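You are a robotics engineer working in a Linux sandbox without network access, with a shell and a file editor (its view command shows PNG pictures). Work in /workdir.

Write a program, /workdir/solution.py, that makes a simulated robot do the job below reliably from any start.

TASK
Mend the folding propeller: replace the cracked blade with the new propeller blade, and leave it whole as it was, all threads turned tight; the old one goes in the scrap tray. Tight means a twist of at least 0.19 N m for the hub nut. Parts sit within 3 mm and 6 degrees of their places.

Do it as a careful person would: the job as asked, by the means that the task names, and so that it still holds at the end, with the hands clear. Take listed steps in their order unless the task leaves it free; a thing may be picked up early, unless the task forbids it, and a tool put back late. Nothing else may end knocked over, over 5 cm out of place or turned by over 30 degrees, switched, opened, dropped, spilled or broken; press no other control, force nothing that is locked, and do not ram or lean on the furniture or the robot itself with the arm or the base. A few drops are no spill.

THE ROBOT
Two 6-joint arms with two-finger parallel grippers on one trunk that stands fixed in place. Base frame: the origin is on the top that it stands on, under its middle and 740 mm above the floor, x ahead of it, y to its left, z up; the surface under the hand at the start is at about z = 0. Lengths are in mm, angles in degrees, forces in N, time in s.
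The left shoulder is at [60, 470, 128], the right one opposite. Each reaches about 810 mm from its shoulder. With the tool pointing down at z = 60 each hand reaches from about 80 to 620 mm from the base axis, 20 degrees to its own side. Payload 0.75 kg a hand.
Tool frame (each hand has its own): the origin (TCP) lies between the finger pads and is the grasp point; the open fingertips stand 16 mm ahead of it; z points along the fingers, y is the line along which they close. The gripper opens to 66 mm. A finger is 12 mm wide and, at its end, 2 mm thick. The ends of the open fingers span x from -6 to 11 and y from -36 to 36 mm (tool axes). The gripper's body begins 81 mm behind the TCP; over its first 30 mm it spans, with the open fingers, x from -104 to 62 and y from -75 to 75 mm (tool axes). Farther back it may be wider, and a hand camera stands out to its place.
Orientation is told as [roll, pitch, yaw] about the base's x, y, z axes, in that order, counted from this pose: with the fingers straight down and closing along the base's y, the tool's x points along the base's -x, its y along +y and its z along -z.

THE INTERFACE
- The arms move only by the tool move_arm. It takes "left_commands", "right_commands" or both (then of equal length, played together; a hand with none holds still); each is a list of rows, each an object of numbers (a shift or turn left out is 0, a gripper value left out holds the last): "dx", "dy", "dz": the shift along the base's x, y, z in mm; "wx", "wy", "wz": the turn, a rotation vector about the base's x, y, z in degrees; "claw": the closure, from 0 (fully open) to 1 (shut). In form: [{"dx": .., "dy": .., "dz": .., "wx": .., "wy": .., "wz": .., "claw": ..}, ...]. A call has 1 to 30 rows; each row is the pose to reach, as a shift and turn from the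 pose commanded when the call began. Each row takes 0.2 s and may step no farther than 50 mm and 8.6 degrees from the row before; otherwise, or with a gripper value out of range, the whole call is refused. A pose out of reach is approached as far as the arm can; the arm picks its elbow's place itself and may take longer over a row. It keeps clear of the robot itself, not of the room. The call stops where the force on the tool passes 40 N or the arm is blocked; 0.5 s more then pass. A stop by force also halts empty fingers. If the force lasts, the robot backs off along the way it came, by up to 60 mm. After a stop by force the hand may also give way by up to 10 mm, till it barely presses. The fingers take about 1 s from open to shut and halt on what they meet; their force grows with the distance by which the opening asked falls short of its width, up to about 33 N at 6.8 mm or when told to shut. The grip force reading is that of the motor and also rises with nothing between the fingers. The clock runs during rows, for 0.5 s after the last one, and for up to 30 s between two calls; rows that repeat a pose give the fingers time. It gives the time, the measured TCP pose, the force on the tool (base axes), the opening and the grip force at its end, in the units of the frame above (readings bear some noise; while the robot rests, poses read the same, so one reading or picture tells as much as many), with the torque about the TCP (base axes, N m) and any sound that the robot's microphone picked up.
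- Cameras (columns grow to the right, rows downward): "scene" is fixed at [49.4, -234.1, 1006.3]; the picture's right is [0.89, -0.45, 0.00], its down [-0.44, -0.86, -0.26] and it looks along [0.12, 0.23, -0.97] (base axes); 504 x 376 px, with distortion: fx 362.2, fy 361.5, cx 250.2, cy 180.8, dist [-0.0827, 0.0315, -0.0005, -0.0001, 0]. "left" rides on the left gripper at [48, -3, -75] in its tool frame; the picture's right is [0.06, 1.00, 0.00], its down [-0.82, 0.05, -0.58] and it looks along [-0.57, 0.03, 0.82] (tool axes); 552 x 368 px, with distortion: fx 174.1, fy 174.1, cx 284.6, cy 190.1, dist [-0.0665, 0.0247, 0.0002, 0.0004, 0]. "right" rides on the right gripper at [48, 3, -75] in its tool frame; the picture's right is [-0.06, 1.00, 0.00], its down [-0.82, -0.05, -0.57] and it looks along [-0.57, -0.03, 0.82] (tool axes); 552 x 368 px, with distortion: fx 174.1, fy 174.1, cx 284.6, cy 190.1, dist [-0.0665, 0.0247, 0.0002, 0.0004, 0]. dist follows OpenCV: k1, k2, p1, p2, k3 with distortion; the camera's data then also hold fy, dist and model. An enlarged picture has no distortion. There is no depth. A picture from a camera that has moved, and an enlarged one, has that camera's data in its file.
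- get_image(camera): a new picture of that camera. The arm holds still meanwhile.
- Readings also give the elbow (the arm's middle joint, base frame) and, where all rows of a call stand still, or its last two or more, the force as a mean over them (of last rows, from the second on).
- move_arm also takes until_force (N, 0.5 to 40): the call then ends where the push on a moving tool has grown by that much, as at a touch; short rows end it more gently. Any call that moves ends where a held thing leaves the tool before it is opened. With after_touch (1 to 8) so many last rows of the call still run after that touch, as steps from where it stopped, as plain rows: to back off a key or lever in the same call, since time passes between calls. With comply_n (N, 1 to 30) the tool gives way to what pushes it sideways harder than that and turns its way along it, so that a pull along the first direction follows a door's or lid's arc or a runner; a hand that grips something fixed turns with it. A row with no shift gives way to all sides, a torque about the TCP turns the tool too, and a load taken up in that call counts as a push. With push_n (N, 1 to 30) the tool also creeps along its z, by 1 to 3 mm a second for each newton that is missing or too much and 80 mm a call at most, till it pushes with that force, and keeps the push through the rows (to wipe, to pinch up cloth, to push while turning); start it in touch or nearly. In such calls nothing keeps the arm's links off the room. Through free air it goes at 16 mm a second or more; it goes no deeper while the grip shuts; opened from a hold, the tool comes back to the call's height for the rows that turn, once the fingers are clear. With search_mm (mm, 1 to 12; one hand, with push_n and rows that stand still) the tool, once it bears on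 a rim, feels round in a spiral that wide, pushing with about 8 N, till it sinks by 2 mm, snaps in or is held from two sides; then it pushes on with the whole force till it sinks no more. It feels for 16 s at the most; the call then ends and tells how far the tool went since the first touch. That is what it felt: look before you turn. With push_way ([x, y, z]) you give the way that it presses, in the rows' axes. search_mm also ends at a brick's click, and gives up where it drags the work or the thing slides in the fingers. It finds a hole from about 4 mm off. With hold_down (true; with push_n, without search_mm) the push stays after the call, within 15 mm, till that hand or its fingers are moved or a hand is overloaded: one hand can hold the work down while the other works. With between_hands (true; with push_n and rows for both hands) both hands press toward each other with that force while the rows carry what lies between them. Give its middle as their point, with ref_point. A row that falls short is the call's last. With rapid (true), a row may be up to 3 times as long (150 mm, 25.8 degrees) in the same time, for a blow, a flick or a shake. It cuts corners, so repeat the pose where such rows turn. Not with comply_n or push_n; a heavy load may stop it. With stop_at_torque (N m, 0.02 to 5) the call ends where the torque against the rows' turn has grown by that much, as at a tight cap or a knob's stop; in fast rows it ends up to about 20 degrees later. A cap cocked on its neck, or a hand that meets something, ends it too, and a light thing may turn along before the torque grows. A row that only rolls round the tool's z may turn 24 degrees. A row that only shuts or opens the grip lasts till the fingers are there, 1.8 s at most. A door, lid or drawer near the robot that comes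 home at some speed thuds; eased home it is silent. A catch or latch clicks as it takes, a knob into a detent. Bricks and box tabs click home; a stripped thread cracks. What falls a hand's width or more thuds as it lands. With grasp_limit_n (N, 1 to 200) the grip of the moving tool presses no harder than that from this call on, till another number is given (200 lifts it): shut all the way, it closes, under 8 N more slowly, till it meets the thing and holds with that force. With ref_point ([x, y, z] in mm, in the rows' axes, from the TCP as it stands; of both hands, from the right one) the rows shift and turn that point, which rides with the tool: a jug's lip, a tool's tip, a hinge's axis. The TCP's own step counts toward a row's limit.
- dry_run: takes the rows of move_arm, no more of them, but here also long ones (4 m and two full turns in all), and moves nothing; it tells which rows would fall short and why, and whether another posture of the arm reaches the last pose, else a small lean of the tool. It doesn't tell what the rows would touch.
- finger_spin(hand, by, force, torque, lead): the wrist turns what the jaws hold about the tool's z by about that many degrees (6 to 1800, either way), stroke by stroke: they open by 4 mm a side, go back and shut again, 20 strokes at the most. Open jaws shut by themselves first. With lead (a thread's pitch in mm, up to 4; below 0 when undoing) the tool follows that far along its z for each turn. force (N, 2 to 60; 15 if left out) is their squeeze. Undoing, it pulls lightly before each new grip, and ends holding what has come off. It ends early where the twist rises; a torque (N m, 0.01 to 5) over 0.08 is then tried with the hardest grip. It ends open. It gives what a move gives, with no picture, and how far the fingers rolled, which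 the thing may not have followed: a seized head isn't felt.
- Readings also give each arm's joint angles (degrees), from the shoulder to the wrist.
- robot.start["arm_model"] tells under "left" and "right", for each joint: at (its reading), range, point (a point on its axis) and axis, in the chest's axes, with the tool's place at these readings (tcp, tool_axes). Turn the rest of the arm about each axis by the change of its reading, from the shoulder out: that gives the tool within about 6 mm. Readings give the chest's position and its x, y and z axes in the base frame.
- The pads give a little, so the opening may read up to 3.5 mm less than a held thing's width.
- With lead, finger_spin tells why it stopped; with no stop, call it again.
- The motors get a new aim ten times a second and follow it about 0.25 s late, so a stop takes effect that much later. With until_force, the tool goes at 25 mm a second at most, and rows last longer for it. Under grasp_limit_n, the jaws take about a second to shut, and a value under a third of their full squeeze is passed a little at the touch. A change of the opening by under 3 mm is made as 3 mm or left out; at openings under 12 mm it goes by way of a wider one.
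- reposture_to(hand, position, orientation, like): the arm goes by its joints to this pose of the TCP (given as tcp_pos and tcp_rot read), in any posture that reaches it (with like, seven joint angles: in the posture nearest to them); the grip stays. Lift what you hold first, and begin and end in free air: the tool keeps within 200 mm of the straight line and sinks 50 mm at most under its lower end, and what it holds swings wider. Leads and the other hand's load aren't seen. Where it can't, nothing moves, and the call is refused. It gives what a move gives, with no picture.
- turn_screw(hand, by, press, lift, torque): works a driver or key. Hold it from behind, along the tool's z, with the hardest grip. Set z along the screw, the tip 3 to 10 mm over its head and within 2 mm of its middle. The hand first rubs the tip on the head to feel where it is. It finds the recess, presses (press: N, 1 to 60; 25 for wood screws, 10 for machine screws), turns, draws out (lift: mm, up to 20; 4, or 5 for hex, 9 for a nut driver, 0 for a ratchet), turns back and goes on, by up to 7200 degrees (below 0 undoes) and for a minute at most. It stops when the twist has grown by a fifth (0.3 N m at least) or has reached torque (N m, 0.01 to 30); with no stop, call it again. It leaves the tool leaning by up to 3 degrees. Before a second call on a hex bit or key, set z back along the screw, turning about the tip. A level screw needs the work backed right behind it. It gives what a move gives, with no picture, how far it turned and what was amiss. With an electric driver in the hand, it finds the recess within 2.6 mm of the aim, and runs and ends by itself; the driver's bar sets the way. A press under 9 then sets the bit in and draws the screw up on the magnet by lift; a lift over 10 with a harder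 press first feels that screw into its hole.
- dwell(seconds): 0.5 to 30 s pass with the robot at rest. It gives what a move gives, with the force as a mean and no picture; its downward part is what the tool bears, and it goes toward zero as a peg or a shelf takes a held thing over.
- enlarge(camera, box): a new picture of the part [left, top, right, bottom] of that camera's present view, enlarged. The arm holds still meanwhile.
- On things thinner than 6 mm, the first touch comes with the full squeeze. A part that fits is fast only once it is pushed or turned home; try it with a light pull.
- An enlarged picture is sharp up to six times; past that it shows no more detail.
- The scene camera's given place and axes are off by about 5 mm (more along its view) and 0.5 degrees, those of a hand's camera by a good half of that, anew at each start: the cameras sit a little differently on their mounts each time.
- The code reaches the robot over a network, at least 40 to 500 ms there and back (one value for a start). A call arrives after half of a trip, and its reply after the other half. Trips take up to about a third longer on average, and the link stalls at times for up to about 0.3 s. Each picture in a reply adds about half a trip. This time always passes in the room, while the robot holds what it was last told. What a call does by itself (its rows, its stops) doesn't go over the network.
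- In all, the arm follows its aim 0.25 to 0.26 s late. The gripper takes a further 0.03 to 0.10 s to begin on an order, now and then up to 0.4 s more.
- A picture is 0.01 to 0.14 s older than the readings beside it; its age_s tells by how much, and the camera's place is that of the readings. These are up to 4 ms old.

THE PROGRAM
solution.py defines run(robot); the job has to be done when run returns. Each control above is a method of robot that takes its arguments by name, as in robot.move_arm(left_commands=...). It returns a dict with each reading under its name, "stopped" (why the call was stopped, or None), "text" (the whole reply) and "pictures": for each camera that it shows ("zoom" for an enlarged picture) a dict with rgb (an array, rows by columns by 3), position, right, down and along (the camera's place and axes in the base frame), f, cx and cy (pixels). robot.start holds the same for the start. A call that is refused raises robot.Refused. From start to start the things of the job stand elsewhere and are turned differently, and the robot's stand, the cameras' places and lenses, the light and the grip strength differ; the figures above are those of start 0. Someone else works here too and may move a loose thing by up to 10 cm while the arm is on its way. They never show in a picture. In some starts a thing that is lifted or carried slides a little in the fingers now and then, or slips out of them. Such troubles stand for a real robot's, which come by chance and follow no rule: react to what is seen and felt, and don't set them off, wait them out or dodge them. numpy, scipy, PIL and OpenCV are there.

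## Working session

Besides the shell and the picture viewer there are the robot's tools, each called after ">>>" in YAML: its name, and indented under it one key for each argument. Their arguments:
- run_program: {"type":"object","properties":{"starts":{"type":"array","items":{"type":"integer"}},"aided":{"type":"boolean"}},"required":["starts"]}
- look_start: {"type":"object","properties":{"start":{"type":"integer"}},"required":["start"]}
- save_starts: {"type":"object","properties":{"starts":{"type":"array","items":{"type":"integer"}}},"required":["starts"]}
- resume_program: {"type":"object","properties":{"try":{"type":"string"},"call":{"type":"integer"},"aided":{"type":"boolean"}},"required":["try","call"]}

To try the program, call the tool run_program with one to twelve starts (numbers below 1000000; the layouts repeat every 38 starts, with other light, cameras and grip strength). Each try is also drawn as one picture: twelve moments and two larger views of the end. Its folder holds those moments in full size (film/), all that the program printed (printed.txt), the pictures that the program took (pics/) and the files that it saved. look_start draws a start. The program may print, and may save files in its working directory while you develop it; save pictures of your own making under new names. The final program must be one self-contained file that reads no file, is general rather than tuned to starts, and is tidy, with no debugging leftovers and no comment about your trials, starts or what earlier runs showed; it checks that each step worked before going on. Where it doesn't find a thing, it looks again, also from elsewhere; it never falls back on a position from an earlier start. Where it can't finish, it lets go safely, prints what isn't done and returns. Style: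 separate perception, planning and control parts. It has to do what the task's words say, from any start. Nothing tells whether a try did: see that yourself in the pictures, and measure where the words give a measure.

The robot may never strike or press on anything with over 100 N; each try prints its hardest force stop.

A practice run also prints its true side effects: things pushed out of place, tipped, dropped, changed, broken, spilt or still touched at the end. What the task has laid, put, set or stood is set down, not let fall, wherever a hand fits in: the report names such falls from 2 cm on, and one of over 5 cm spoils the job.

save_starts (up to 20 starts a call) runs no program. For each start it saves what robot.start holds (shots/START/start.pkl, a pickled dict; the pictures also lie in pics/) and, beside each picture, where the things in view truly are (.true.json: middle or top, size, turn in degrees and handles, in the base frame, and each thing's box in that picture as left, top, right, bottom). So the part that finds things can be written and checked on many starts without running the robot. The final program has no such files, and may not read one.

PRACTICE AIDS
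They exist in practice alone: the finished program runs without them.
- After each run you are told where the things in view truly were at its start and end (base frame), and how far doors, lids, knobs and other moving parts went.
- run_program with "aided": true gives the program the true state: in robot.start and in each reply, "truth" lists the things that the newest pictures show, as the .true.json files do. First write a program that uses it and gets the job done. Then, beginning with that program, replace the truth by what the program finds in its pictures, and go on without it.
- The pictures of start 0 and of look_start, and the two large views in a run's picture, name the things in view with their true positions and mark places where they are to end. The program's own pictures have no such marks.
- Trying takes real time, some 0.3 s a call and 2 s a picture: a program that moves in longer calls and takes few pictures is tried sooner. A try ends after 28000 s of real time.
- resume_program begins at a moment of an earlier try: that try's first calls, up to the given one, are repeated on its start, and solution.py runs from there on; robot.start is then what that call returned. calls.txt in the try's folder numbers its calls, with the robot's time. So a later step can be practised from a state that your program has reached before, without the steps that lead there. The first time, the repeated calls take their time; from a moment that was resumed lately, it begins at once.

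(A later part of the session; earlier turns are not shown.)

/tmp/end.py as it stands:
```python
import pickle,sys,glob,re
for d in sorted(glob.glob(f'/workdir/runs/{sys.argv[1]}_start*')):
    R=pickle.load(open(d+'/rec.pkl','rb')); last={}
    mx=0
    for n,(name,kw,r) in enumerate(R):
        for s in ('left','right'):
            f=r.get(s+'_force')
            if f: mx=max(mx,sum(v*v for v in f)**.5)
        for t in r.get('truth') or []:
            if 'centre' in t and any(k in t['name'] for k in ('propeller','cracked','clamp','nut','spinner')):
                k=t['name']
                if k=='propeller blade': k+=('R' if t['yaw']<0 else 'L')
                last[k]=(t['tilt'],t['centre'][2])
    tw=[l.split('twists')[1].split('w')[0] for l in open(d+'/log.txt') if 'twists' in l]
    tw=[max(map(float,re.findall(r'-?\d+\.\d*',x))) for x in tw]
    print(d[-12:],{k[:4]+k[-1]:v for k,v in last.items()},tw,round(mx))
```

>>> run_program:
  starts: [185,194,195,196,197,198,199,200,201,202,203,204]
  aided: true

```text
start 185: the program ran to its end; ended at 617 s after 432 calls; force stops 0; side effects: none; picture: runs/054_start185/film.png
truly, at the start (base frame, mm): propeller blade middle [197.0, 270.0, 28.0], turned 34.0 degrees; propeller blade middle [215.0, 53.0, 49.0], turned 90.0 degrees; clamp bar middle [215.0, -50.0, 57.0], turned -90.0 degrees; spinner middle [215.0, -50.0, 85.0], turned -90.0 degrees; cracked blade middle [215.0, -153.0, 49.0], turned -90.0 degrees; scrap tray top [272.0, -392.0, 4.0], turned -120.0 degrees; leaflet middle [460.0, -38.0, 133.0], turned -88.0 degrees; scrap tray middle [272.0, -392.0, 14.0], turned -120.0 degrees; blade rest middle [195.0, 269.0, 12.0], turned -56.0 degrees; parts bin middle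 [550.0, 290.0, 30.0], turned -90.0 degrees
truly, at the end (base frame, mm): propeller blade middle [215.0, -153.0, 49.0], turned -90.0 degrees; propeller blade middle [215.0, 53.0, 49.0], turned 90.0 degrees; clamp bar middle [215.0, -50.0, 57.0], turned -91.0 degrees; spinner middle [215.0, -50.0, 85.0], turned -90.0 degrees; cracked blade middle [270.0, -388.0, 8.0], turned 150.0 degrees; scrap tray top [272.0, -392.0, 4.0], turned -120.0 degrees; scrap tray middle [272.0, -392.0, 14.0], turned -120.0 degrees; parts bin middle [550.0, 460.0, 30.0], turned -90.0 degrees; field case middle [570.0, -480.0, 38.0], turned -90.0 degrees; blade rest middle [195.0, 269.0, 12.0], turned -56.0 degrees; parts bin middle [550.0, 290.0, 30.0], turned -90.0 degrees
The propeller is mended.

start 194: the program ran to its end; ended at 599 s after 430 calls; force stops 0; side effects: none; picture: runs/054_start194/film.png
truly, at the start (base frame, mm): propeller blade middle [288.0, 428.0, 28.0], turned 15.0 degrees; propeller blade middle [215.0, 203.0, 49.0], turned 90.0 degrees; clamp bar middle [215.0, 100.0, 57.0], turned -90.0 degrees; spinner middle [215.0, 100.0, 85.0], turned -90.0 degrees; cracked blade middle [215.0, -3.0, 49.0], turned -90.0 degrees; scrap tray top [227.0, -221.0, 4.0], turned -127.0 degrees; field case middle [570.0, -330.0, 38.0], turned -90.0 degrees; blade rest middle [286.0, 427.0, 12.0], turned -75.0 degrees; scrap tray middle [227.0, -221.0, 14.0], turned -127.0 degrees; leaflet middle [497.0, 100.0, 133.0], turned -99.0 degrees; parts bin middle [550.0, 440.0, 30.0], turned -90.0 degrees
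truly, at the end (base frame, mm): propeller blade middle [215.0, -3.0, 49.0], turned -90.0 degrees; propeller blade middle [215.0, 203.0, 49.0], turned 90.0 degrees; clamp bar middle [215.0, 100.0, 57.0], turned -90.0 degrees; spinner middle [215.0, 100.0, 85.0], turned -90.0 degrees; cracked blade middle [233.0, -217.0, 8.0], turned -38.0 degrees; scrap tray top [227.0, -221.0, 4.0], turned -127.0 degrees; blade rest middle [286.0, 427.0, 12.0], turned -75.0 degrees; parts bin middle [550.0, 440.0, 30.0], turned -90.0 degrees; field case middle [570.0, -330.0, 38.0], turned -90.0 degrees; parts bin middle [550.0, 610.0, 30.0], turned -90.0 degrees; scrap tray middle [227.0, -221.0, 14.0], turned -127.0 degrees; leaflet middle [497.0, 100.0, 133.0], turned -99.0 degrees
The propeller is mended.

start 195: the program ran to its end; ended at 607 s after 468 calls; force stops 0; side effects: none; picture: runs/054_start195/film.png
truly, at the start (base frame, mm): propeller blade middle [123.0, 297.0, 28.0], turned 9.0 degrees; propeller blade middle [165.0, 103.0, 49.0], turned 90.0 degrees; clamp bar middle [165.0, 0.0, 57.0], turned -90.0 degrees; spinner middle [165.0, 0.0, 85.0], turned -90.0 degrees; cracked blade middle [165.0, -103.0, 49.0], turned -90.0 degrees; scrap tray top [144.0, -268.0, 4.0], turned -120.0 degrees; leaflet middle [446.0, -10.0, 133.0], turned -88.0 degrees; scrap tray middle [144.0, -268.0, 14.0], turned -120.0 degrees; blade rest middle [121.0, 297.0, 12.0], turned -81.0 degrees; parts bin middle [500.0, 340.0, 30.0], turned -90.0 degrees; field case middle [520.0, -430.0, 38.0], turned -90.0 degrees
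truly, at the end (base frame, mm): propeller blade middle [165.0, -103.0, 49.0], turned -90.0 degrees; propeller blade middle [165.0, 103.0, 49.0], turned 90.0 degrees; clamp bar middle [165.0, 0.0, 57.0], turned -91.0 degrees; spinner middle [165.0, 0.0, 85.0], turned -90.0 degrees; cracked blade middle [146.0, -265.0, 8.0], turned -30.0 degrees; scrap tray top [144.0, -268.0, 4.0], turned -120.0 degrees; field case middle [520.0, -430.0, 38.0], turned -90.0 degrees; parts bin middle [500.0, 510.0, 30.0], turned -90.0 degrees; parts bin middle [500.0, 340.0, 30.0], turned -90.0 degrees; blade rest middle [121.0, 297.0, 12.0], turned -81.0 degrees; scrap tray middle [144.0, -268.0, 14.0], turned -120.0 degrees
The propeller is mended.

start 196: the program ran to its end; ended at 772 s after 511 calls; force stops 0; side effects: none; picture: runs/054_start196/film.png
truly, at the start (base frame, mm): propeller blade middle [254.0, 351.0, 28.0], turned 16.0 degrees; propeller blade middle [165.0, 203.0, 49.0], turned 90.0 degrees; clamp bar middle [165.0, 100.0, 57.0], turned -90.0 degrees; spinner middle [165.0, 100.0, 85.0], turned -90.0 degrees; cracked blade middle [165.0, -3.0, 49.0], turned -90.0 degrees; scrap tray top [254.0, -230.0, 4.0], turned -79.0 degrees; field case middle [520.0, -330.0, 38.0], turned -90.0 degrees; blade rest middle [252.0, 350.0, 12.0], turned -74.0 degrees; scrap tray middle [254.0, -230.0, 14.0], turned -79.0 degrees; leaflet middle [505.0, 80.0, 133.0], turned -87.0 degrees; parts bin middle [500.0, 440.0, 30.0], turned -90.0 degrees
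truly, at the end (base frame, mm): propeller blade middle [165.0, -3.0, 49.0], turned -90.0 degrees; propeller blade middle [165.0, 203.0, 49.0], turned 90.0 degrees; clamp bar middle [165.0, 100.0, 57.0], turned -90.0 degrees; spinner middle [165.0, 100.0, 85.0], turned -90.0 degrees; cracked blade middle [252.0, -227.0, 8.0], turned -170.0 degrees; scrap tray top [255.0, -230.0, 4.0], turned -79.0 degrees; parts bin middle [500.0, 440.0, 30.0], turned -90.0 degrees; blade rest middle [252.0, 350.0, 12.0], turned -74.0 degrees; parts bin middle [500.0, 610.0, 30.0], turned -90.0 degrees; field case middle [520.0, -330.0, 38.0], turned -90.0 degrees; scrap tray middle [255.0, -230.0, 14.0], turned -79.0 degrees
The propeller is mended.

start 197: the program ran to its end; ended at 760 s after 469 calls; force stops 0; side effects: none; picture: runs/054_start197/film.png
truly, at the start (base frame, mm): propeller blade middle [181.0, 297.0, 28.0], turned 26.0 degrees; propeller blade middle [215.0, 103.0, 49.0], turned 90.0 degrees; clamp bar middle [215.0, 0.0, 57.0], turned -90.0 degrees; spinner middle [215.0, 0.0, 85.0], turned -90.0 degrees; cracked blade middle [215.0, -103.0, 49.0], turned -90.0 degrees; scrap tray top [293.0, -344.0, 4.0], turned -75.0 degrees; leaflet middle [517.0, 2.0, 133.0], turned -98.0 degrees; scrap tray middle [293.0, -344.0, 14.0], turned -75.0 degrees; blade rest middle [179.0, 297.0, 12.0], turned -64.0 degrees; parts bin middle [550.0, 340.0, 30.0], turned -90.0 degrees; copper link middle [-20.0, -200.0, 8.0], turned -90.0 degrees; field case middle [570.0, -430.0, 38.0], turned -90.0 degrees
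truly, at the end (base frame, mm): propeller blade middle [215.0, -103.0, 49.0], turned -90.0 degrees; propeller blade middle [215.0, 103.0, 49.0], turned 90.0 degrees; clamp bar middle [215.0, -1.0, 57.0], turned -90.0 degrees; spinner middle [215.0, 0.0, 85.0], turned -90.0 degrees; cracked blade middle [293.0, -340.0, 8.0], turned -165.0 degrees; scrap tray top [293.0, -344.0, 4.0], turned -75.0 degrees; scrap tray middle [293.0, -344.0, 14.0], turned -75.0 degrees; parts bin middle [550.0, 510.0, 30.0], turned -90.0 degrees; field case middle [570.0, -430.0, 38.0], turned -90.0 degrees; blade rest middle [179.0, 297.0, 12.0], turned -64.0 degrees; parts bin middle [550.0, 340.0, 30.0], turned -90.0 degrees
The propeller is mended.

start 198: the program ran to its end; ended at 858 s after 542 calls; force stops 0; side effects: none; picture: runs/054_start198/film.png
truly, at the start (base frame, mm): propeller blade middle [102.0, 305.0, 28.0], turned 17.0 degrees; propeller blade middle [115.0, 103.0, 49.0], turned 90.0 degrees; clamp bar middle [115.0, 0.0, 57.0], turned -90.0 degrees; spinner middle [115.0, 0.0, 85.0], turned -90.0 degrees; cracked blade middle [115.0, -103.0, 49.0], turned -90.0 degrees; scrap tray top [231.0, 6.0, 4.0], turned -167.0 degrees; field case middle [470.0, -430.0, 38.0], turned -90.0 degrees; parts bin middle [450.0, 340.0, 30.0], turned -90.0 degrees; blade rest middle [101.0, 304.0, 12.0], turned -73.0 degrees; parts bin middle [450.0, 510.0, 30.0], turned -90.0 degrees
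truly, at the end (base frame, mm): propeller blade middle [115.0, -103.0, 49.0], turned -90.0 degrees; propeller blade middle [115.0, 103.0, 49.0], turned 90.0 degrees; clamp bar middle [115.0, 0.0, 57.0], turned -90.0 degrees; spinner middle [115.0, 0.0, 85.0], turned -90.0 degrees; cracked blade middle [228.0, -1.0, 8.0], turned -77.0 degrees; scrap tray top [231.0, 5.0, 4.0], turned -167.0 degrees; field case middle [470.0, -430.0, 38.0], turned -90.0 degrees; parts bin middle [450.0, 510.0, 30.0], turned -90.0 degrees; parts bin middle [450.0, 340.0, 30.0], turned -90.0 degrees; blade rest middle [101.0, 304.0, 12.0], turned -73.0 degrees
Could not put the cracked blade in the scrap tray: the left arm did not get there: stopped in row 8 (left hand): the held thing left the tool; the commanded pose is now the measured one.
Could not fit the new blade: the left arm did not get there: stopped in row 4 (left hand): the held thing left the tool; the commanded pose is now the measured one.
The propeller is mended.

start 199: the program ran to its end; ended at 633 s after 485 calls; force stops 0; side effects: none; picture: runs/054_start199/film.png
truly, at the start (base frame, mm): propeller blade middle [202.0, 305.0, 28.0], turned -34.0 degrees; propeller blade middle [215.0, 103.0, 49.0], turned 90.0 degrees; clamp bar middle [215.0, 0.0, 57.0], turned -90.0 degrees; spinner middle [215.0, 0.0, 85.0], turned -90.0 degrees; cracked blade middle [215.0, -103.0, 49.0], turned -90.0 degrees; scrap tray top [246.0, -296.0, 4.0], turned -101.0 degrees; leaflet middle [516.0, -3.0, 133.0], turned -83.0 degrees; scrap tray middle [246.0, -296.0, 14.0], turned -101.0 degrees; blade rest middle [200.0, 306.0, 12.0], turned -124.0 degrees; parts bin middle [550.0, 340.0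, 30.0], turned -90.0 degrees; copper link middle [-20.0, -200.0, 8.0], turned -90.0 degrees; field case middle [570.0, -430.0, 38.0], turned -90.0 degrees
truly, at the end (base frame, mm): propeller blade middle [215.0, -103.0, 49.0], turned -90.0 degrees; propeller blade middle [215.0, 103.0, 49.0], turned 90.0 degrees; clamp bar middle [215.0, 0.0, 57.0], turned -90.0 degrees; spinner middle [215.0, 0.0, 85.0], turned -91.0 degrees; cracked blade middle [246.0, -290.0, 8.0], turned 168.0 degrees; scrap tray top [247.0, -296.0, 4.0], turned -101.0 degrees; scrap tray middle [247.0, -296.0, 14.0], turned -101.0 degrees; blade rest middle [200.0, 306.0, 12.0], turned -124.0 degrees; field case middle [570.0, -430.0, 38.0], turned -90.0 degrees; parts bin middle [550.0, 340.0, 30.0], turned -90.0 degrees
The propeller is mended.

start 200: the program ran to its end; ended at 623 s after 496 calls; force stops 0; side effects: none; picture: runs/054_start200/film.png
truly, at the start (base frame, mm): propeller blade middle [193.0, 237.0, 28.0], turned -7.0 degrees; propeller blade middle [215.0, 53.0, 49.0], turned 90.0 degrees; clamp bar middle [215.0, -50.0, 57.0], turned -90.0 degrees; spinner middle [215.0, -50.0, 85.0], turned -90.0 degrees; cracked blade middle [215.0, -153.0, 49.0], turned -90.0 degrees; scrap tray top [301.0, -392.0, 4.0], turned -79.0 degrees; leaflet middle [433.0, -45.0, 133.0], turned -94.0 degrees; blade rest middle [191.0, 237.0, 12.0], turned -97.0 degrees; scrap tray middle [301.0, -392.0, 14.0], turned -79.0 degrees; parts bin middle [550.0, 290.0, 30.0], turned -90.0 degrees; copper link middle [-20.0, -250.0, 8.0], turned -90.0 degrees
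truly, at the end (base frame, mm): propeller blade middle [215.0, -153.0, 49.0], turned -90.0 degrees; propeller blade middle [215.0, 53.0, 49.0], turned 90.0 degrees; clamp bar middle [216.0, -50.0, 57.0], turned -90.0 degrees; spinner middle [215.0, -50.0, 85.0], turned -90.0 degrees; cracked blade middle [302.0, -396.0, 8.0], turned -170.0 degrees; scrap tray top [301.0, -392.0, 4.0], turned -79.0 degrees; scrap tray middle [301.0, -392.0, 14.0], turned -79.0 degrees; field case middle [570.0, -480.0, 38.0], turned -90.0 degrees; parts bin middle [550.0, 460.0, 30.0], turned -90.0 degrees; blade rest middle [191.0, 237.0, 12.0], turned -97.0 degrees; parts bin middle [550.0, 290.0, 30.0], turned -90.0 degrees
The propeller is mended.

start 201: the program ran to its end; ended at 682 s after 443 calls; force stops 0; side effects: none; picture: runs/054_start201/film.png
truly, at the start (base frame, mm): propeller blade middle [132.0, 295.0, 28.0], turned -5.0 degrees; propeller blade middle [165.0, 103.0, 49.0], turned 90.0 degrees; clamp bar middle [165.0, 0.0, 57.0], turned -90.0 degrees; spinner middle [165.0, 0.0, 85.0], turned -90.0 degrees; cracked blade middle [165.0, -103.0, 49.0], turned -90.0 degrees; scrap tray top [189.0, -308.0, 4.0], turned -94.0 degrees; leaflet middle [438.0, -3.0, 133.0], turned -102.0 degrees; blade rest middle [131.0, 295.0, 12.0], turned -95.0 degrees; scrap tray middle [189.0, -308.0, 14.0], turned -94.0 degrees; parts bin middle [500.0, 340.0, 30.0], turned -90.0 degrees; field case middle [520.0, -430.0, 38.0], turned -90.0 degrees
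truly, at the end (base frame, mm): propeller blade middle [165.0, -102.0, 49.0], turned -90.0 degrees; propeller blade middle [165.0, 103.0, 49.0], turned 90.0 degrees; clamp bar middle [165.0, 0.0, 57.0], turned -90.0 degrees; spinner middle [165.0, 0.0, 85.0], turned -90.0 degrees; cracked blade middle [187.0, -309.0, 8.0], turned 175.0 degrees; scrap tray top [189.0, -308.0, 4.0], turned -94.0 degrees; field case middle [520.0, -430.0, 38.0], turned -90.0 degrees; parts bin middle [500.0, 510.0, 30.0], turned -90.0 degrees; scrap tray middle [189.0, -308.0, 14.0], turned -94.0 degrees; parts bin middle [500.0, 340.0, 30.0], turned -90.0 degrees; blade rest middle [131.0, 295.0, 12.0], turned -95.0 degrees
The propeller is mended.

start 202: the program ran to its end; ended at 587 s after 421 calls; force stops 0; side effects: none; picture: runs/054_start202/film.png
truly, at the start (base frame, mm): propeller blade middle [305.0, 370.0, 28.0], turned -11.0 degrees; propeller blade middle [215.0, 153.0, 49.0], turned 90.0 degrees; clamp bar middle [215.0, 50.0, 57.0], turned -90.0 degrees; spinner middle [215.0, 50.0, 85.0], turned -90.0 degrees; cracked blade middle [215.0, -53.0, 49.0], turned -90.0 degrees; scrap tray top [178.0, -285.0, 4.0], turned -94.0 degrees; leaflet middle [468.0, 54.0, 133.0], turned -82.0 degrees; blade rest middle [303.0, 370.0, 12.0], turned -101.0 degrees; scrap tray middle [178.0, -285.0, 14.0], turned -94.0 degrees; parts bin middle [550.0, 390.0, 30.0], turned -90.0 degrees; field case middle [570.0, -380.0, 38.0], turned -90.0 degrees; copper link middle [-20.0, -150.0, 8.0], turned -90.0 degrees
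truly, at the end (base frame, mm): propeller blade middle [215.0, -53.0, 49.0], turned -90.0 degrees; propeller blade middle [215.0, 153.0, 49.0], turned 90.0 degrees; clamp bar middle [215.0, 50.0, 57.0], turned -91.0 degrees; spinner middle [215.0, 50.0, 85.0], turned -90.0 degrees; cracked blade middle [177.0, -286.0, 8.0], turned 175.0 degrees; scrap tray top [178.0, -285.0, 4.0], turned -94.0 degrees; blade rest middle [303.0, 370.0, 12.0], turned -101.0 degrees; parts bin middle [550.0, 390.0, 30.0], turned -90.0 degrees; scrap tray middle [178.0, -285.0, 14.0], turned -94.0 degrees; parts bin middle [550.0, 560.0, 30.0], turned -90.0 degrees; field case middle [570.0, -380.0, 38.0], turned -90.0 degrees
The propeller is mended.

start 203: the program ran to its end; ended at 662 s after 455 calls; force stops 0; side effects: none; picture: runs/054_start203/film.png
truly, at the start (base frame, mm): propeller blade middle [254.0, 292.0, 28.0], turned -9.0 degrees; propeller blade middle [165.0, 103.0, 49.0], turned 90.0 degrees; clamp bar middle [165.0, 0.0, 57.0], turned -90.0 degrees; spinner middle [165.0, 0.0, 85.0], turned -90.0 degrees; cracked blade middle [165.0, -103.0, 49.0], turned -90.0 degrees; scrap tray top [174.0, -297.0, 4.0], turned -128.0 degrees; scrap tray middle [174.0, -297.0, 14.0], turned -128.0 degrees; blade rest middle [252.0, 293.0, 12.0], turned -99.0 degrees; leaflet middle [521.0, 35.0, 133.0], turned -92.0 degrees; parts bin middle [500.0, 340.0, 30.0], turned -90.0 degrees; field case middle [520.0, -430.0, 38.0], turned -90.0 degrees
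truly, at the end (base frame, mm): propeller blade middle [165.0, -103.0, 49.0], turned -90.0 degrees; propeller blade middle [165.0, 103.0, 49.0], turned 90.0 degrees; clamp bar middle [166.0, 0.0, 57.0], turned -90.0 degrees; spinner middle [165.0, 0.0, 85.0], turned -90.0 degrees; cracked blade middle [167.0, -299.0, 8.0], turned -37.0 degrees; scrap tray top [174.0, -297.0, 4.0], turned -128.0 degrees; parts bin middle [500.0, 510.0, 30.0], turned -90.0 degrees; field case middle [520.0, -430.0, 38.0], turned -90.0 degrees; parts bin middle [500.0, 340.0, 30.0], turned -90.0 degrees; blade rest middle [252.0, 293.0, 12.0], turned -99.0 degrees; scrap tray middle [174.0, -297.0, 14.0], turned -128.0 degrees
The propeller is mended.

start 204: the program ran to its end; ended at 618 s after 500 calls; force stops 0; side effects: none; picture: runs/054_start204/film.png
truly, at the start (base frame, mm): propeller blade middle [152.0, 262.0, 28.0], turned -22.0 degrees; propeller blade middle [165.0, 103.0, 49.0], turned 90.0 degrees; clamp bar middle [165.0, 0.0, 57.0], turned -90.0 degrees; spinner middle [165.0, 0.0, 85.0], turned -90.0 degrees; cracked blade middle [165.0, -103.0, 49.0], turned -90.0 degrees; scrap tray top [132.0, -268.0, 4.0], turned -86.0 degrees; leaflet middle [409.0, 14.0, 133.0], turned -92.0 degrees; scrap tray middle [132.0, -268.0, 14.0], turned -86.0 degrees; blade rest middle [151.0, 263.0, 12.0], turned -112.0 degrees; field case middle [520.0, -430.0, 38.0], turned -90.0 degrees; parts bin middle [500.0, 340.0, 30.0], turned -90.0 degrees
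truly, at the end (base frame, mm): propeller blade middle [165.0, -103.0, 49.0], turned -90.0 degrees; propeller blade middle [165.0, 103.0, 49.0], turned 90.0 degrees; clamp bar middle [165.0, 0.0, 57.0], turned -91.0 degrees; spinner middle [165.0, 0.0, 85.0], turned -90.0 degrees; cracked blade middle [132.0, -265.0, 8.0], turned -177.0 degrees; scrap tray top [132.0, -268.0, 4.0], turned -86.0 degrees; field case middle [520.0, -430.0, 38.0], turned -90.0 degrees; parts bin middle [500.0, 510.0, 30.0], turned -90.0 degrees; parts bin middle [500.0, 340.0, 30.0], turned -90.0 degrees; scrap tray middle [132.0, -268.0, 14.0], turned -86.0 degrees; blade rest middle [151.0, 263.0, 12.0], turned -112.0 degrees
The propeller is mended.
```

```bash
cd /workdir; python3 /tmp/end.py 054; grep -c "trial" runs/054_*/log.txt; grep -h -A1 "  trial" runs/054_*/log.txt | cut -c1-140 | head -60
```

```text
054_start185 {'propL': (0, 49.0), 'clamr': (0, 57.0), 'spinr': (0, 85.0), 'crace': (0, 8.0), 'hub t': (0, 69.0), 'propR': (0, 49.0)} [0.1, 0.39] 32
054_start194 {'propL': (0, 49.0), 'clamr': (0, 57.0), 'spinr': (0, 85.0), 'crace': (0, 8.0), 'hub t': (0, 69.0), 'propR': (0, 49.0)} [0.15, 0.38] 28
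054_start195 {'propL': (0, 49.0), 'clamr': (0, 57.0), 'spinr': (0, 85.0), 'crace': (0, 8.0), 'hub t': (0, 69.0), 'propR': (0, 49.0)} [0.13, 0.39] 24
054_start196 {'propL': (0, 49.0), 'clamr': (0, 57.0), 'spinr': (0, 85.0), 'crace': (0, 8.0), 'hub t': (0, 69.0), 'propR': (0, 49.0)} [0.14, 0.52] 29
054_start197 {'propL': (0, 49.0), 'clamr': (0, 57.0), 'spinr': (0, 85.0), 'crace': (0, 8.0), 'hub t': (0, 69.0), 'propR': (0, 49.0)} [0.12, 0.27, 0.38] 27
054_start198 {'propL': (0, 49.0), 'clamr': (0, 57.0), 'spinr': (0, 85.0), 'crace': (0, 8.0), 'hub t': (0, 69.0), 'propR': (0, 49.0)} [0.15, 0.36] 25
054_start199 {'propR': (0, 49.0), 'propL': (0, 49.0), 'clamr': (0, 57.0), 'spinr': (0, 85.0), 'crace': (0, 8.0), 'hub t': (0, 69.0)} [0.15, 0.36] 30
054_start200 {'propR': (0, 49.0), 'propL': (0, 49.0), 'clamr': (0, 57.0), 'spinr': (0, 85.0), 'crace': (0, 8.0), 'hub t': (0, 69.0)} [0.11, 0.39] 25
054_start201 {'propR': (0, 49.0), 'propL': (0, 49.0), 'clamr': (0, 57.0), 'spinr': (0, 85.0), 'crace': (0, 8.0), 'hub t': (0, 69.0)} [0.1, 0.42] 24
054_start202 {'propR': (0, 49.0), 'propL': (0, 49.0), 'clamr': (0, 57.0), 'spinr': (0, 85.0), 'crace': (0, 8.0), 'hub t': (0, 69.0)} [0.25, 0.4, 0.47] 26
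054_start203 {'propR': (0, 49.0), 'propL': (0, 49.0), 'clamr': (0, 57.0), 'spinr': (0, 85.0), 'crace': (0, 8.0), 'hub t': (0, 69.0)} [0.13, 0.43] 24
054_start204 {'propR': (0, 49.0), 'propL': (0, 49.0), 'clamr': (0, 57.0), 'spinr': (0, 85.0), 'crace': (0, 8.0), 'hub t': (0, 69.0)} [0.11, 0.33, 0.32, 0.45] 27
runs/054_start185/log.txt:0
runs/054_start194/log.txt:0
runs/054_start195/log.txt:0
runs/054_start196/log.txt:0
runs/054_start197/log.txt:0
runs/054_start198/log.txt:0
runs/054_start199/log.txt:1
runs/054_start200/log.txt:0
runs/054_start201/log.txt:0
runs/054_start202/log.txt:0
runs/054_start203/log.txt:0
runs/054_start204/log.txt:0
#377    trial [ 0.09 -0.2  -0.28  0.02 -0.08 -0.03] 0.55 593
#377 bearing [ 0.04  0.23  0.28 -0.02  0.08  0.03] 0.55 593 [0.03 0.1  0.1  0.13 0.06 0.04]
```

>>> run_program:
  starts: [205,206,207,208,209,210,211,212,213,214,215,216]
  aided: true

```text
start 205: the program ran to its end; ended at 689 s after 482 calls; force stops 0; side effects: none; picture: runs/055_start205/film.png
truly, at the start (base frame, mm): propeller blade middle [193.0, 238.0, 28.0], turned 4.0 degrees; propeller blade middle [215.0, 103.0, 49.0], turned 90.0 degrees; clamp bar middle [215.0, 0.0, 57.0], turned -90.0 degrees; spinner middle [215.0, 0.0, 85.0], turned -90.0 degrees; cracked blade middle [215.0, -103.0, 49.0], turned -90.0 degrees; scrap tray top [262.0, -284.0, 4.0], turned -104.0 degrees; scrap tray middle [262.0, -284.0, 14.0], turned -104.0 degrees; leaflet middle [573.0, 5.0, 133.0], turned -98.0 degrees; blade rest middle [192.0, 238.0, 12.0], turned -86.0 degrees; parts bin middle [550.0, 340.0, 30.0], turned -90.0 degrees; copper link middle [-20.0, -200.0, 8.0], turned -90.0 degrees; field case middle [570.0, -430.0, 38.0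], turned -90.0 degrees
truly, at the end (base frame, mm): propeller blade middle [215.0, -103.0, 49.0], turned -90.0 degrees; propeller blade middle [215.0, 103.0, 49.0], turned 90.0 degrees; clamp bar middle [215.0, 0.0, 57.0], turned -90.0 degrees; spinner middle [215.0, 0.0, 85.0], turned -78.0 degrees; cracked blade middle [265.0, -281.0, 8.0], turned -14.0 degrees; scrap tray top [262.0, -284.0, 4.0], turned -104.0 degrees; scrap tray middle [262.0, -284.0, 14.0], turned -104.0 degrees; parts bin middle [550.0, 510.0, 30.0], turned -90.0 degrees; field case middle [570.0, -430.0, 38.0], turned -90.0 degrees; parts bin middle [550.0, 340.0, 30.0], turned -90.0 degrees; blade rest middle [192.0, 238.0, 12.0], turned -86.0 degrees
The propeller is mended.

start 206: the program ran to its end; ended at 727 s after 466 calls; force stops 0; side effects: none; picture: runs/055_start206/film.png
truly, at the start (base frame, mm): propeller blade middle [241.0, 269.0, 28.0], turned 22.0 degrees; propeller blade middle [215.0, 103.0, 49.0], turned 90.0 degrees; clamp bar middle [215.0, 0.0, 57.0], turned -90.0 degrees; spinner middle [215.0, 0.0, 85.0], turned -90.0 degrees; cracked blade middle [215.0, -103.0, 49.0], turned -90.0 degrees; scrap tray top [171.0, -297.0, 4.0], turned -118.0 degrees; scrap tray middle [171.0, -297.0, 14.0], turned -118.0 degrees; blade rest middle [239.0, 268.0, 12.0], turned -68.0 degrees; leaflet middle [547.0, 22.0, 133.0], turned -86.0 degrees; copper link middle [-20.0, -200.0, 8.0], turned -90.0 degrees; field case middle [570.0, -430.0, 38.0], turned -90.0 degrees
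truly, at the end (base frame, mm): propeller blade middle [215.0, -102.0, 49.0], turned -90.0 degrees; propeller blade middle [215.0, 103.0, 49.0], turned 90.0 degrees; clamp bar middle [215.0, -1.0, 57.0], turned -90.0 degrees; spinner middle [215.0, 0.0, 85.0], turned -91.0 degrees; cracked blade middle [171.0, -296.0, 8.0], turned -28.0 degrees; scrap tray top [171.0, -297.0, 4.0], turned -118.0 degrees; field case middle [570.0, -430.0, 38.0], turned -90.0 degrees; parts bin middle [550.0, 510.0, 30.0], turned -90.0 degrees; blade rest middle [239.0, 268.0, 12.0], turned -68.0 degrees; scrap tray middle [171.0, -297.0, 14.0], turned -118.0 degrees; parts bin middle [550.0, 340.0, 30.0], turned -90.0 degrees
The propeller is mended.

start 207: the program ran to its end; ended at 619 s after 439 calls; force stops 0; side effects: none; picture: runs/055_start207/film.png
truly, at the start (base frame, mm): propeller blade middle [243.0, 364.0, 28.0], turned 37.0 degrees; propeller blade middle [215.0, 153.0, 49.0], turned 90.0 degrees; clamp bar middle [215.0, 50.0, 57.0], turned -90.0 degrees; spinner middle [215.0, 50.0, 85.0], turned -90.0 degrees; cracked blade middle [215.0, -53.0, 49.0], turned -90.0 degrees; scrap tray top [203.0, -288.0, 4.0], turned -123.0 degrees; leaflet middle [560.0, 15.0, 133.0], turned -97.0 degrees; blade rest middle [241.0, 363.0, 12.0], turned -53.0 degrees; scrap tray middle [203.0, -288.0, 14.0], turned -123.0 degrees; parts bin middle [550.0, 390.0, 30.0], turned -90.0 degrees; field case middle [570.0, -380.0, 38.0], turned -90.0 degrees; copper link middle [-20.0, -150.0, 8.0], turned -90.0 degrees
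truly, at the end (base frame, mm): propeller blade middle [215.0, -53.0, 49.0], turned -90.0 degrees; propeller blade middle [215.0, 153.0, 49.0], turned 90.0 degrees; clamp bar middle [215.0, 50.0, 57.0], turned -90.0 degrees; spinner middle [215.0, 50.0, 85.0], turned -90.0 degrees; cracked blade middle [203.0, -287.0, 8.0], turned -33.0 degrees; scrap tray top [203.0, -288.0, 4.0], turned -123.0 degrees; blade rest middle [241.0, 363.0, 12.0], turned -53.0 degrees; scrap tray middle [203.0, -288.0, 14.0], turned -123.0 degrees; field case middle [570.0, -380.0, 38.0], turned -90.0 degrees; parts bin middle [550.0, 390.0, 30.0], turned -90.0 degrees; parts bin middle [550.0, 560.0, 30.0], turned -90.0 degrees
The propeller is mended.

start 208: the program ran to its end; ended at 603 s after 459 calls; force stops 0; side effects: none; picture: runs/055_start208/film.png
truly, at the start (base frame, mm): propeller blade middle [308.0, 436.0, 28.0], turned 13.0 degrees; propeller blade middle [215.0, 203.0, 49.0], turned 90.0 degrees; clamp bar middle [215.0, 100.0, 57.0], turned -90.0 degrees; spinner middle [215.0, 100.0, 85.0], turned -90.0 degrees; cracked blade middle [215.0, -3.0, 49.0], turned -90.0 degrees; scrap tray top [213.0, -131.0, 4.0], turned -114.0 degrees; blade rest middle [306.0, 435.0, 12.0], turned -77.0 degrees; field case middle [570.0, -330.0, 38.0], turned -90.0 degrees; parts bin middle [550.0, 440.0, 30.0], turned -90.0 degrees; parts bin middle [550.0, 610.0, 30.0], turned -90.0 degrees; leaflet middle [476.0, 96.0, 133.0], turned -83.0 degrees; scrap tray middle [213.0, -131.0, 14.0], turned -114.0 degrees
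truly, at the end (base frame, mm): propeller blade middle [215.0, -3.0, 49.0], turned -90.0 degrees; propeller blade middle [215.0, 203.0, 49.0], turned 90.0 degrees; clamp bar middle [215.0, 100.0, 57.0], turned -90.0 degrees; spinner middle [215.0, 100.0, 85.0], turned -90.0 degrees; cracked blade middle [213.0, -134.0, 8.0], turned -23.0 degrees; scrap tray top [212.0, -134.0, 4.0], turned -112.0 degrees; blade rest middle [306.0, 435.0, 12.0], turned -77.0 degrees; parts bin middle [550.0, 440.0, 30.0], turned -90.0 degrees; field case middle [570.0, -330.0, 38.0], turned -90.0 degrees; parts bin middle [550.0, 610.0, 30.0], turned -90.0 degrees; scrap tray middle [212.0, -134.0, 14.0], turned -112.0 degrees; leaflet middle [476.0, 96.0, 133.0], turned -83.0 degrees
The propeller is mended.

start 209: the program ran to its end; ended at 775 s after 482 calls; force stops 0; side effects: none; picture: runs/055_start209/film.png
truly, at the start (base frame, mm): propeller blade middle [257.0, 375.0, 28.0], turned 1.0 degrees; propeller blade middle [165.0, 203.0, 49.0], turned 90.0 degrees; clamp bar middle [165.0, 100.0, 57.0], turned -90.0 degrees; spinner middle [165.0, 100.0, 85.0], turned -90.0 degrees; cracked blade middle [165.0, -3.0, 49.0], turned -90.0 degrees; scrap tray top [196.0, -237.0, 4.0], turned -81.0 degrees; blade rest middle [255.0, 375.0, 12.0], turned -89.0 degrees; field case middle [520.0, -330.0, 38.0], turned -90.0 degrees; parts bin middle [500.0, 440.0, 30.0], turned -90.0 degrees; scrap tray middle [196.0, -237.0, 14.0], turned -81.0 degrees; leaflet middle [506.0, 84.0, 133.0], turned -87.0 degrees; parts bin middle [500.0, 610.0, 30.0], turned -90.0 degrees
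truly, at the end (base frame, mm): propeller blade middle [165.0, -3.0, 49.0], turned -90.0 degrees; propeller blade middle [165.0, 203.0, 49.0], turned 90.0 degrees; clamp bar middle [165.0, 100.0, 57.0], turned -91.0 degrees; spinner middle [165.0, 100.0, 85.0], turned -90.0 degrees; cracked blade middle [199.0, -228.0, 8.0], turned -172.0 degrees; scrap tray top [196.0, -237.0, 4.0], turned -81.0 degrees; blade rest middle [255.0, 375.0, 12.0], turned -89.0 degrees; parts bin middle [500.0, 440.0, 30.0], turned -90.0 degrees; field case middle [520.0, -330.0, 38.0], turned -90.0 degrees; parts bin middle [500.0, 610.0, 30.0], turned -90.0 degrees; scrap tray middle [196.0, -237.0, 14.0], turned -81.0 degrees
The propeller is mended.

start 210: the program ran to its end; ended at 699 s after 460 calls; force stops 0; side effects: none; picture: runs/055_start210/film.png
truly, at the start (base frame, mm): propeller blade middle [187.0, 342.0, 28.0], turned 17.0 degrees; propeller blade middle [215.0, 153.0, 49.0], turned 90.0 degrees; clamp bar middle [215.0, 50.0, 57.0], turned -90.0 degrees; spinner middle [215.0, 50.0, 85.0], turned -90.0 degrees; cracked blade middle [215.0, -53.0, 49.0], turned -90.0 degrees; scrap tray top [219.0, -286.0, 4.0], turned -105.0 degrees; leaflet middle [468.0, 44.0, 133.0], turned -104.0 degrees; parts bin middle [550.0, 390.0, 30.0], turned -90.0 degrees; blade rest middle [185.0, 342.0, 12.0], turned -73.0 degrees; scrap tray middle [219.0, -286.0, 14.0], turned -105.0 degrees; parts bin middle [550.0, 560.0, 30.0], turned -90.0 degrees; field case middle [570.0, -380.0, 38.0], turned -90.0 degrees; copper link middle [-20.0, -150.0, 8.0], turned -90.0 degrees
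truly, at the end (base frame, mm): propeller blade middle [215.0, -53.0, 49.0], turned -90.0 degrees; propeller blade middle [215.0, 152.0, 49.0], turned 90.0 degrees; clamp bar middle [216.0, 49.0, 57.0], turned -90.0 degrees; spinner middle [215.0, 50.0, 85.0], turned -46.0 degrees; cracked blade middle [205.0, -294.0, 8.0], turned -15.0 degrees; scrap tray top [219.0, -286.0, 4.0], turned -105.0 degrees; parts bin middle [550.0, 560.0, 30.0], turned -90.0 degrees; parts bin middle [550.0, 390.0, 30.0], turned -90.0 degrees; scrap tray middle [219.0, -286.0, 14.0], turned -105.0 degrees; field case middle [570.0, -380.0, 38.0], turned -90.0 degrees; blade rest middle [185.0, 342.0, 12.0], turned -73.0 degrees
The propeller is mended.

start 211: the program ran to its end; ended at 690 s after 498 calls; force stops 0; side effects: none; picture: runs/055_start211/film.png
truly, at the start (base frame, mm): propeller blade middle [201.0, 331.0, 28.0], turned 24.0 degrees; propeller blade middle [165.0, 103.0, 49.0], turned 90.0 degrees; clamp bar middle [165.0, 0.0, 57.0], turned -90.0 degrees; spinner middle [165.0, 0.0, 85.0], turned -90.0 degrees; cracked blade middle [165.0, -103.0, 49.0], turned -90.0 degrees; scrap tray top [169.0, -260.0, 4.0], turned -78.0 degrees; leaflet middle [434.0, 3.0, 133.0], turned -82.0 degrees; blade rest middle [199.0, 331.0, 12.0], turned -66.0 degrees; scrap tray middle [169.0, -260.0, 14.0], turned -78.0 degrees; parts bin middle [500.0, 340.0, 30.0], turned -90.0 degrees; parts bin middle [500.0, 510.0, 30.0], turned -90.0 degrees
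truly, at the end (base frame, mm): propeller blade middle [165.0, -103.0, 49.0], turned -90.0 degrees; propeller blade middle [165.0, 103.0, 49.0], turned 90.0 degrees; clamp bar middle [165.0, 0.0, 57.0], turned -90.0 degrees; spinner middle [165.0, 0.0, 85.0], turned -90.0 degrees; cracked blade middle [167.0, -258.0, 8.0], turned -168.0 degrees; scrap tray top [169.0, -260.0, 4.0], turned -78.0 degrees; field case middle [520.0, -430.0, 38.0], turned -90.0 degrees; parts bin middle [500.0, 510.0, 30.0], turned -90.0 degrees; parts bin middle [500.0, 340.0, 30.0], turned -90.0 degrees; blade rest middle [199.0, 331.0, 12.0], turned -66.0 degrees; scrap tray middle [169.0, -260.0, 14.0], turned -78.0 degrees
The propeller is mended.

start 212: the program ran to its end; ended at 645 s after 492 calls; force stops 0; side effects: none; picture: runs/055_start212/film.png
truly, at the start (base frame, mm): propeller blade middle [167.0, 231.0, 28.0], turned -15.0 degrees; propeller blade middle [215.0, 53.0, 49.0], turned 90.0 degrees; clamp bar middle [215.0, -50.0, 57.0], turned -90.0 degrees; spinner middle [215.0, -50.0, 85.0], turned -90.0 degrees; cracked blade middle [215.0, -153.0, 49.0], turned -90.0 degrees; scrap tray top [295.0, -371.0, 4.0], turned -61.0 degrees; scrap tray middle [295.0, -371.0, 14.0], turned -61.0 degrees; leaflet middle [574.0, -17.0, 133.0], turned -101.0 degrees; blade rest middle [165.0, 232.0, 12.0], turned -105.0 degrees; field case middle [570.0, -480.0, 38.0], turned -90.0 degrees; parts bin middle [550.0, 290.0, 30.0], turned -90.0 degrees; copper link middle [-20.0, -250.0, 8.0], turned -90.0 degrees
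truly, at the end (base frame, mm): propeller blade middle [215.0, -153.0, 49.0], turned -90.0 degrees; propeller blade middle [215.0, 53.0, 49.0], turned 90.0 degrees; clamp bar middle [215.0, -50.0, 57.0], turned -90.0 degrees; hub nut middle [215.0, -50.0, 69.0], turned -19.0 degrees; spinner middle [215.0, -50.0, 85.0], turned -90.0 degrees; cracked blade middle [295.0, -368.0, 8.0], turned -151.0 degrees; scrap tray top [295.0, -371.0, 4.0], turned -61.0 degrees; scrap tray middle [295.0, -371.0, 14.0], turned -61.0 degrees; parts bin middle [550.0, 460.0, 30.0], turned -90.0 degrees; field case middle [570.0, -480.0, 38.0], turned -90.0 degrees; parts bin middle [550.0, 290.0, 30.0], turned -90.0 degrees; blade rest middle [165.0, 232.0, 12.0], turned -105.0 degrees
The propeller is mended.

start 213: the program ran to its end; ended at 699 s after 487 calls; force stops 0; side effects: none; picture: runs/055_start213/film.png
truly, at the start (base frame, mm): propeller blade middle [210.0, 275.0, 28.0], turned 34.0 degrees; propeller blade middle [165.0, 103.0, 49.0], turned 90.0 degrees; clamp bar middle [165.0, 0.0, 57.0], turned -90.0 degrees; spinner middle [165.0, 0.0, 85.0], turned -90.0 degrees; cracked blade middle [165.0, -103.0, 49.0], turned -90.0 degrees; scrap tray top [151.0, -243.0, 4.0], turned -64.0 degrees; leaflet middle [517.0, 24.0, 133.0], turned -82.0 degrees; scrap tray middle [151.0, -243.0, 14.0], turned -64.0 degrees; blade rest middle [208.0, 274.0, 12.0], turned -56.0 degrees; parts bin middle [500.0, 340.0, 30.0], turned -90.0 degrees; field case middle [520.0, -430.0, 38.0], turned -90.0 degrees
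truly, at the end (base frame, mm): propeller blade middle [165.0, -103.0, 49.0], turned -90.0 degrees; propeller blade middle [165.0, 103.0, 49.0], turned 90.0 degrees; clamp bar middle [165.0, 0.0, 57.0], turned -90.0 degrees; spinner middle [165.0, 0.0, 85.0], turned -90.0 degrees; cracked blade middle [149.0, -240.0, 8.0], turned -154.0 degrees; scrap tray top [151.0, -243.0, 4.0], turned -64.0 degrees; field case middle [520.0, -430.0, 38.0], turned -90.0 degrees; parts bin middle [500.0, 510.0, 30.0], turned -90.0 degrees; parts bin middle [500.0, 340.0, 30.0], turned -90.0 degrees; blade rest middle [208.0, 274.0, 12.0], turned -56.0 degrees; scrap tray middle [151.0, -243.0, 14.0], turned -64.0 degrees
The propeller is mended.

start 214: the program ran to its end; ended at 698 s after 484 calls; force stops 0; side effects: none; picture: runs/055_start214/film.png
truly, at the start (base frame, mm): propeller blade middle [227.0, 340.0, 28.0], turned 38.0 degrees; propeller blade middle [215.0, 153.0, 49.0], turned 90.0 degrees; clamp bar middle [215.0, 50.0, 57.0], turned -90.0 degrees; spinner middle [215.0, 50.0, 85.0], turned -90.0 degrees; cracked blade middle [215.0, -53.0, 49.0], turned -90.0 degrees; scrap tray top [202.0, -266.0, 4.0], turned -118.0 degrees; blade rest middle [225.0, 339.0, 12.0], turned -52.0 degrees; leaflet middle [554.0, 74.0, 133.0], turned -80.0 degrees; scrap tray middle [202.0, -266.0, 14.0], turned -118.0 degrees; copper link middle [-20.0, -150.0, 8.0], turned -90.0 degrees; parts bin middle [550.0, 390.0, 30.0], turned -90.0 degrees
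truly, at the end (base frame, mm): propeller blade middle [215.0, -53.0, 49.0], turned -90.0 degrees; propeller blade middle [215.0, 153.0, 49.0], turned 90.0 degrees; clamp bar middle [215.0, 50.0, 57.0], turned -90.0 degrees; spinner middle [215.0, 50.0, 85.0], turned -91.0 degrees; cracked blade middle [206.0, -264.0, 8.0], turned -28.0 degrees; scrap tray top [202.0, -266.0, 4.0], turned -118.0 degrees; blade rest middle [225.0, 339.0, 12.0], turned -52.0 degrees; parts bin middle [550.0, 560.0, 30.0], turned -90.0 degrees; parts bin middle [550.0, 390.0, 30.0], turned -90.0 degrees; field case middle [570.0, -380.0, 38.0], turned -90.0 degrees; scrap tray middle [202.0, -266.0, 14.0], turned -118.0 degrees
Could not start the hub nut: the hub nut is not where it was.
The propeller is mended.

start 215: the program ran to its end; ended at 811 s after 471 calls; force stops 0; side effects: none; picture: runs/055_start215/film.png
truly, at the start (base frame, mm): propeller blade middle [163.0, 308.0, 28.0], turned 24.0 degrees; propeller blade middle [215.0, 103.0, 49.0], turned 90.0 degrees; clamp bar middle [215.0, 0.0, 57.0], turned -90.0 degrees; spinner middle [215.0, 0.0, 85.0], turned -90.0 degrees; cracked blade middle [215.0, -103.0, 49.0], turned -90.0 degrees; scrap tray top [202.0, -215.0, 4.0], turned -97.0 degrees; leaflet middle [558.0, 12.0, 133.0], turned -100.0 degrees; scrap tray middle [202.0, -215.0, 14.0], turned -97.0 degrees; blade rest middle [161.0, 308.0, 12.0], turned -66.0 degrees; parts bin middle [550.0, 340.0, 30.0], turned -90.0 degrees
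truly, at the end (base frame, mm): propeller blade middle [215.0, -103.0, 49.0], turned -90.0 degrees; propeller blade middle [215.0, 103.0, 49.0], turned 90.0 degrees; clamp bar middle [215.0, 0.0, 57.0], turned -91.0 degrees; spinner middle [215.0, 0.0, 85.0], turned -91.0 degrees; cracked blade middle [205.0, -212.0, 8.0], turned -7.0 degrees; scrap tray top [202.0, -215.0, 4.0], turned -97.0 degrees; field case middle [570.0, -430.0, 38.0], turned -90.0 degrees; parts bin middle [550.0, 510.0, 30.0], turned -90.0 degrees; blade rest middle [161.0, 308.0, 12.0], turned -66.0 degrees; parts bin middle [550.0, 340.0, 30.0], turned -90.0 degrees; scrap tray middle [202.0, -215.0, 14.0], turned -97.0 degrees
The propeller is mended.

start 216: the program ran to its end; ended at 650 s after 488 calls; force stops 0; side effects: none; picture: runs/055_start216/film.png
truly, at the start (base frame, mm): propeller blade middle [247.0, 288.0, 28.0], turned 3.0 degrees; propeller blade middle [215.0, 153.0, 49.0], turned 90.0 degrees; clamp bar middle [215.0, 50.0, 57.0], turned -90.0 degrees; spinner middle [215.0, 50.0, 85.0], turned -90.0 degrees; cracked blade middle [215.0, -53.0, 49.0], turned -90.0 degrees; scrap tray top [305.0, -289.0, 4.0], turned -84.0 degrees; blade rest middle [245.0, 288.0, 12.0], turned -87.0 degrees; leaflet middle [514.0, 40.0, 133.0], turned -83.0 degrees; scrap tray middle [305.0, -289.0, 14.0], turned -84.0 degrees; copper link middle [-20.0, -150.0, 8.0], turned -90.0 degrees; parts bin middle [550.0, 390.0, 30.0], turned -90.0 degrees
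truly, at the end (base frame, mm): propeller blade middle [215.0, -53.0, 49.0], turned -90.0 degrees; propeller blade middle [215.0, 153.0, 49.0], turned 90.0 degrees; clamp bar middle [216.0, 49.0, 57.0], turned -90.0 degrees; spinner middle [215.0, 50.0, 85.0], turned -90.0 degrees; cracked blade middle [305.0, -285.0, 8.0], turned -174.0 degrees; scrap tray top [305.0, -289.0, 4.0], turned -84.0 degrees; blade rest middle [245.0, 288.0, 12.0], turned -87.0 degrees; scrap tray middle [305.0, -289.0, 14.0], turned -84.0 degrees; parts bin middle [550.0, 390.0, 30.0], turned -90.0 degrees; parts bin middle [550.0, 560.0, 30.0], turned -90.0 degrees; field case middle [570.0, -380.0, 38.0], turned -90.0 degrees
The propeller is mended.
```

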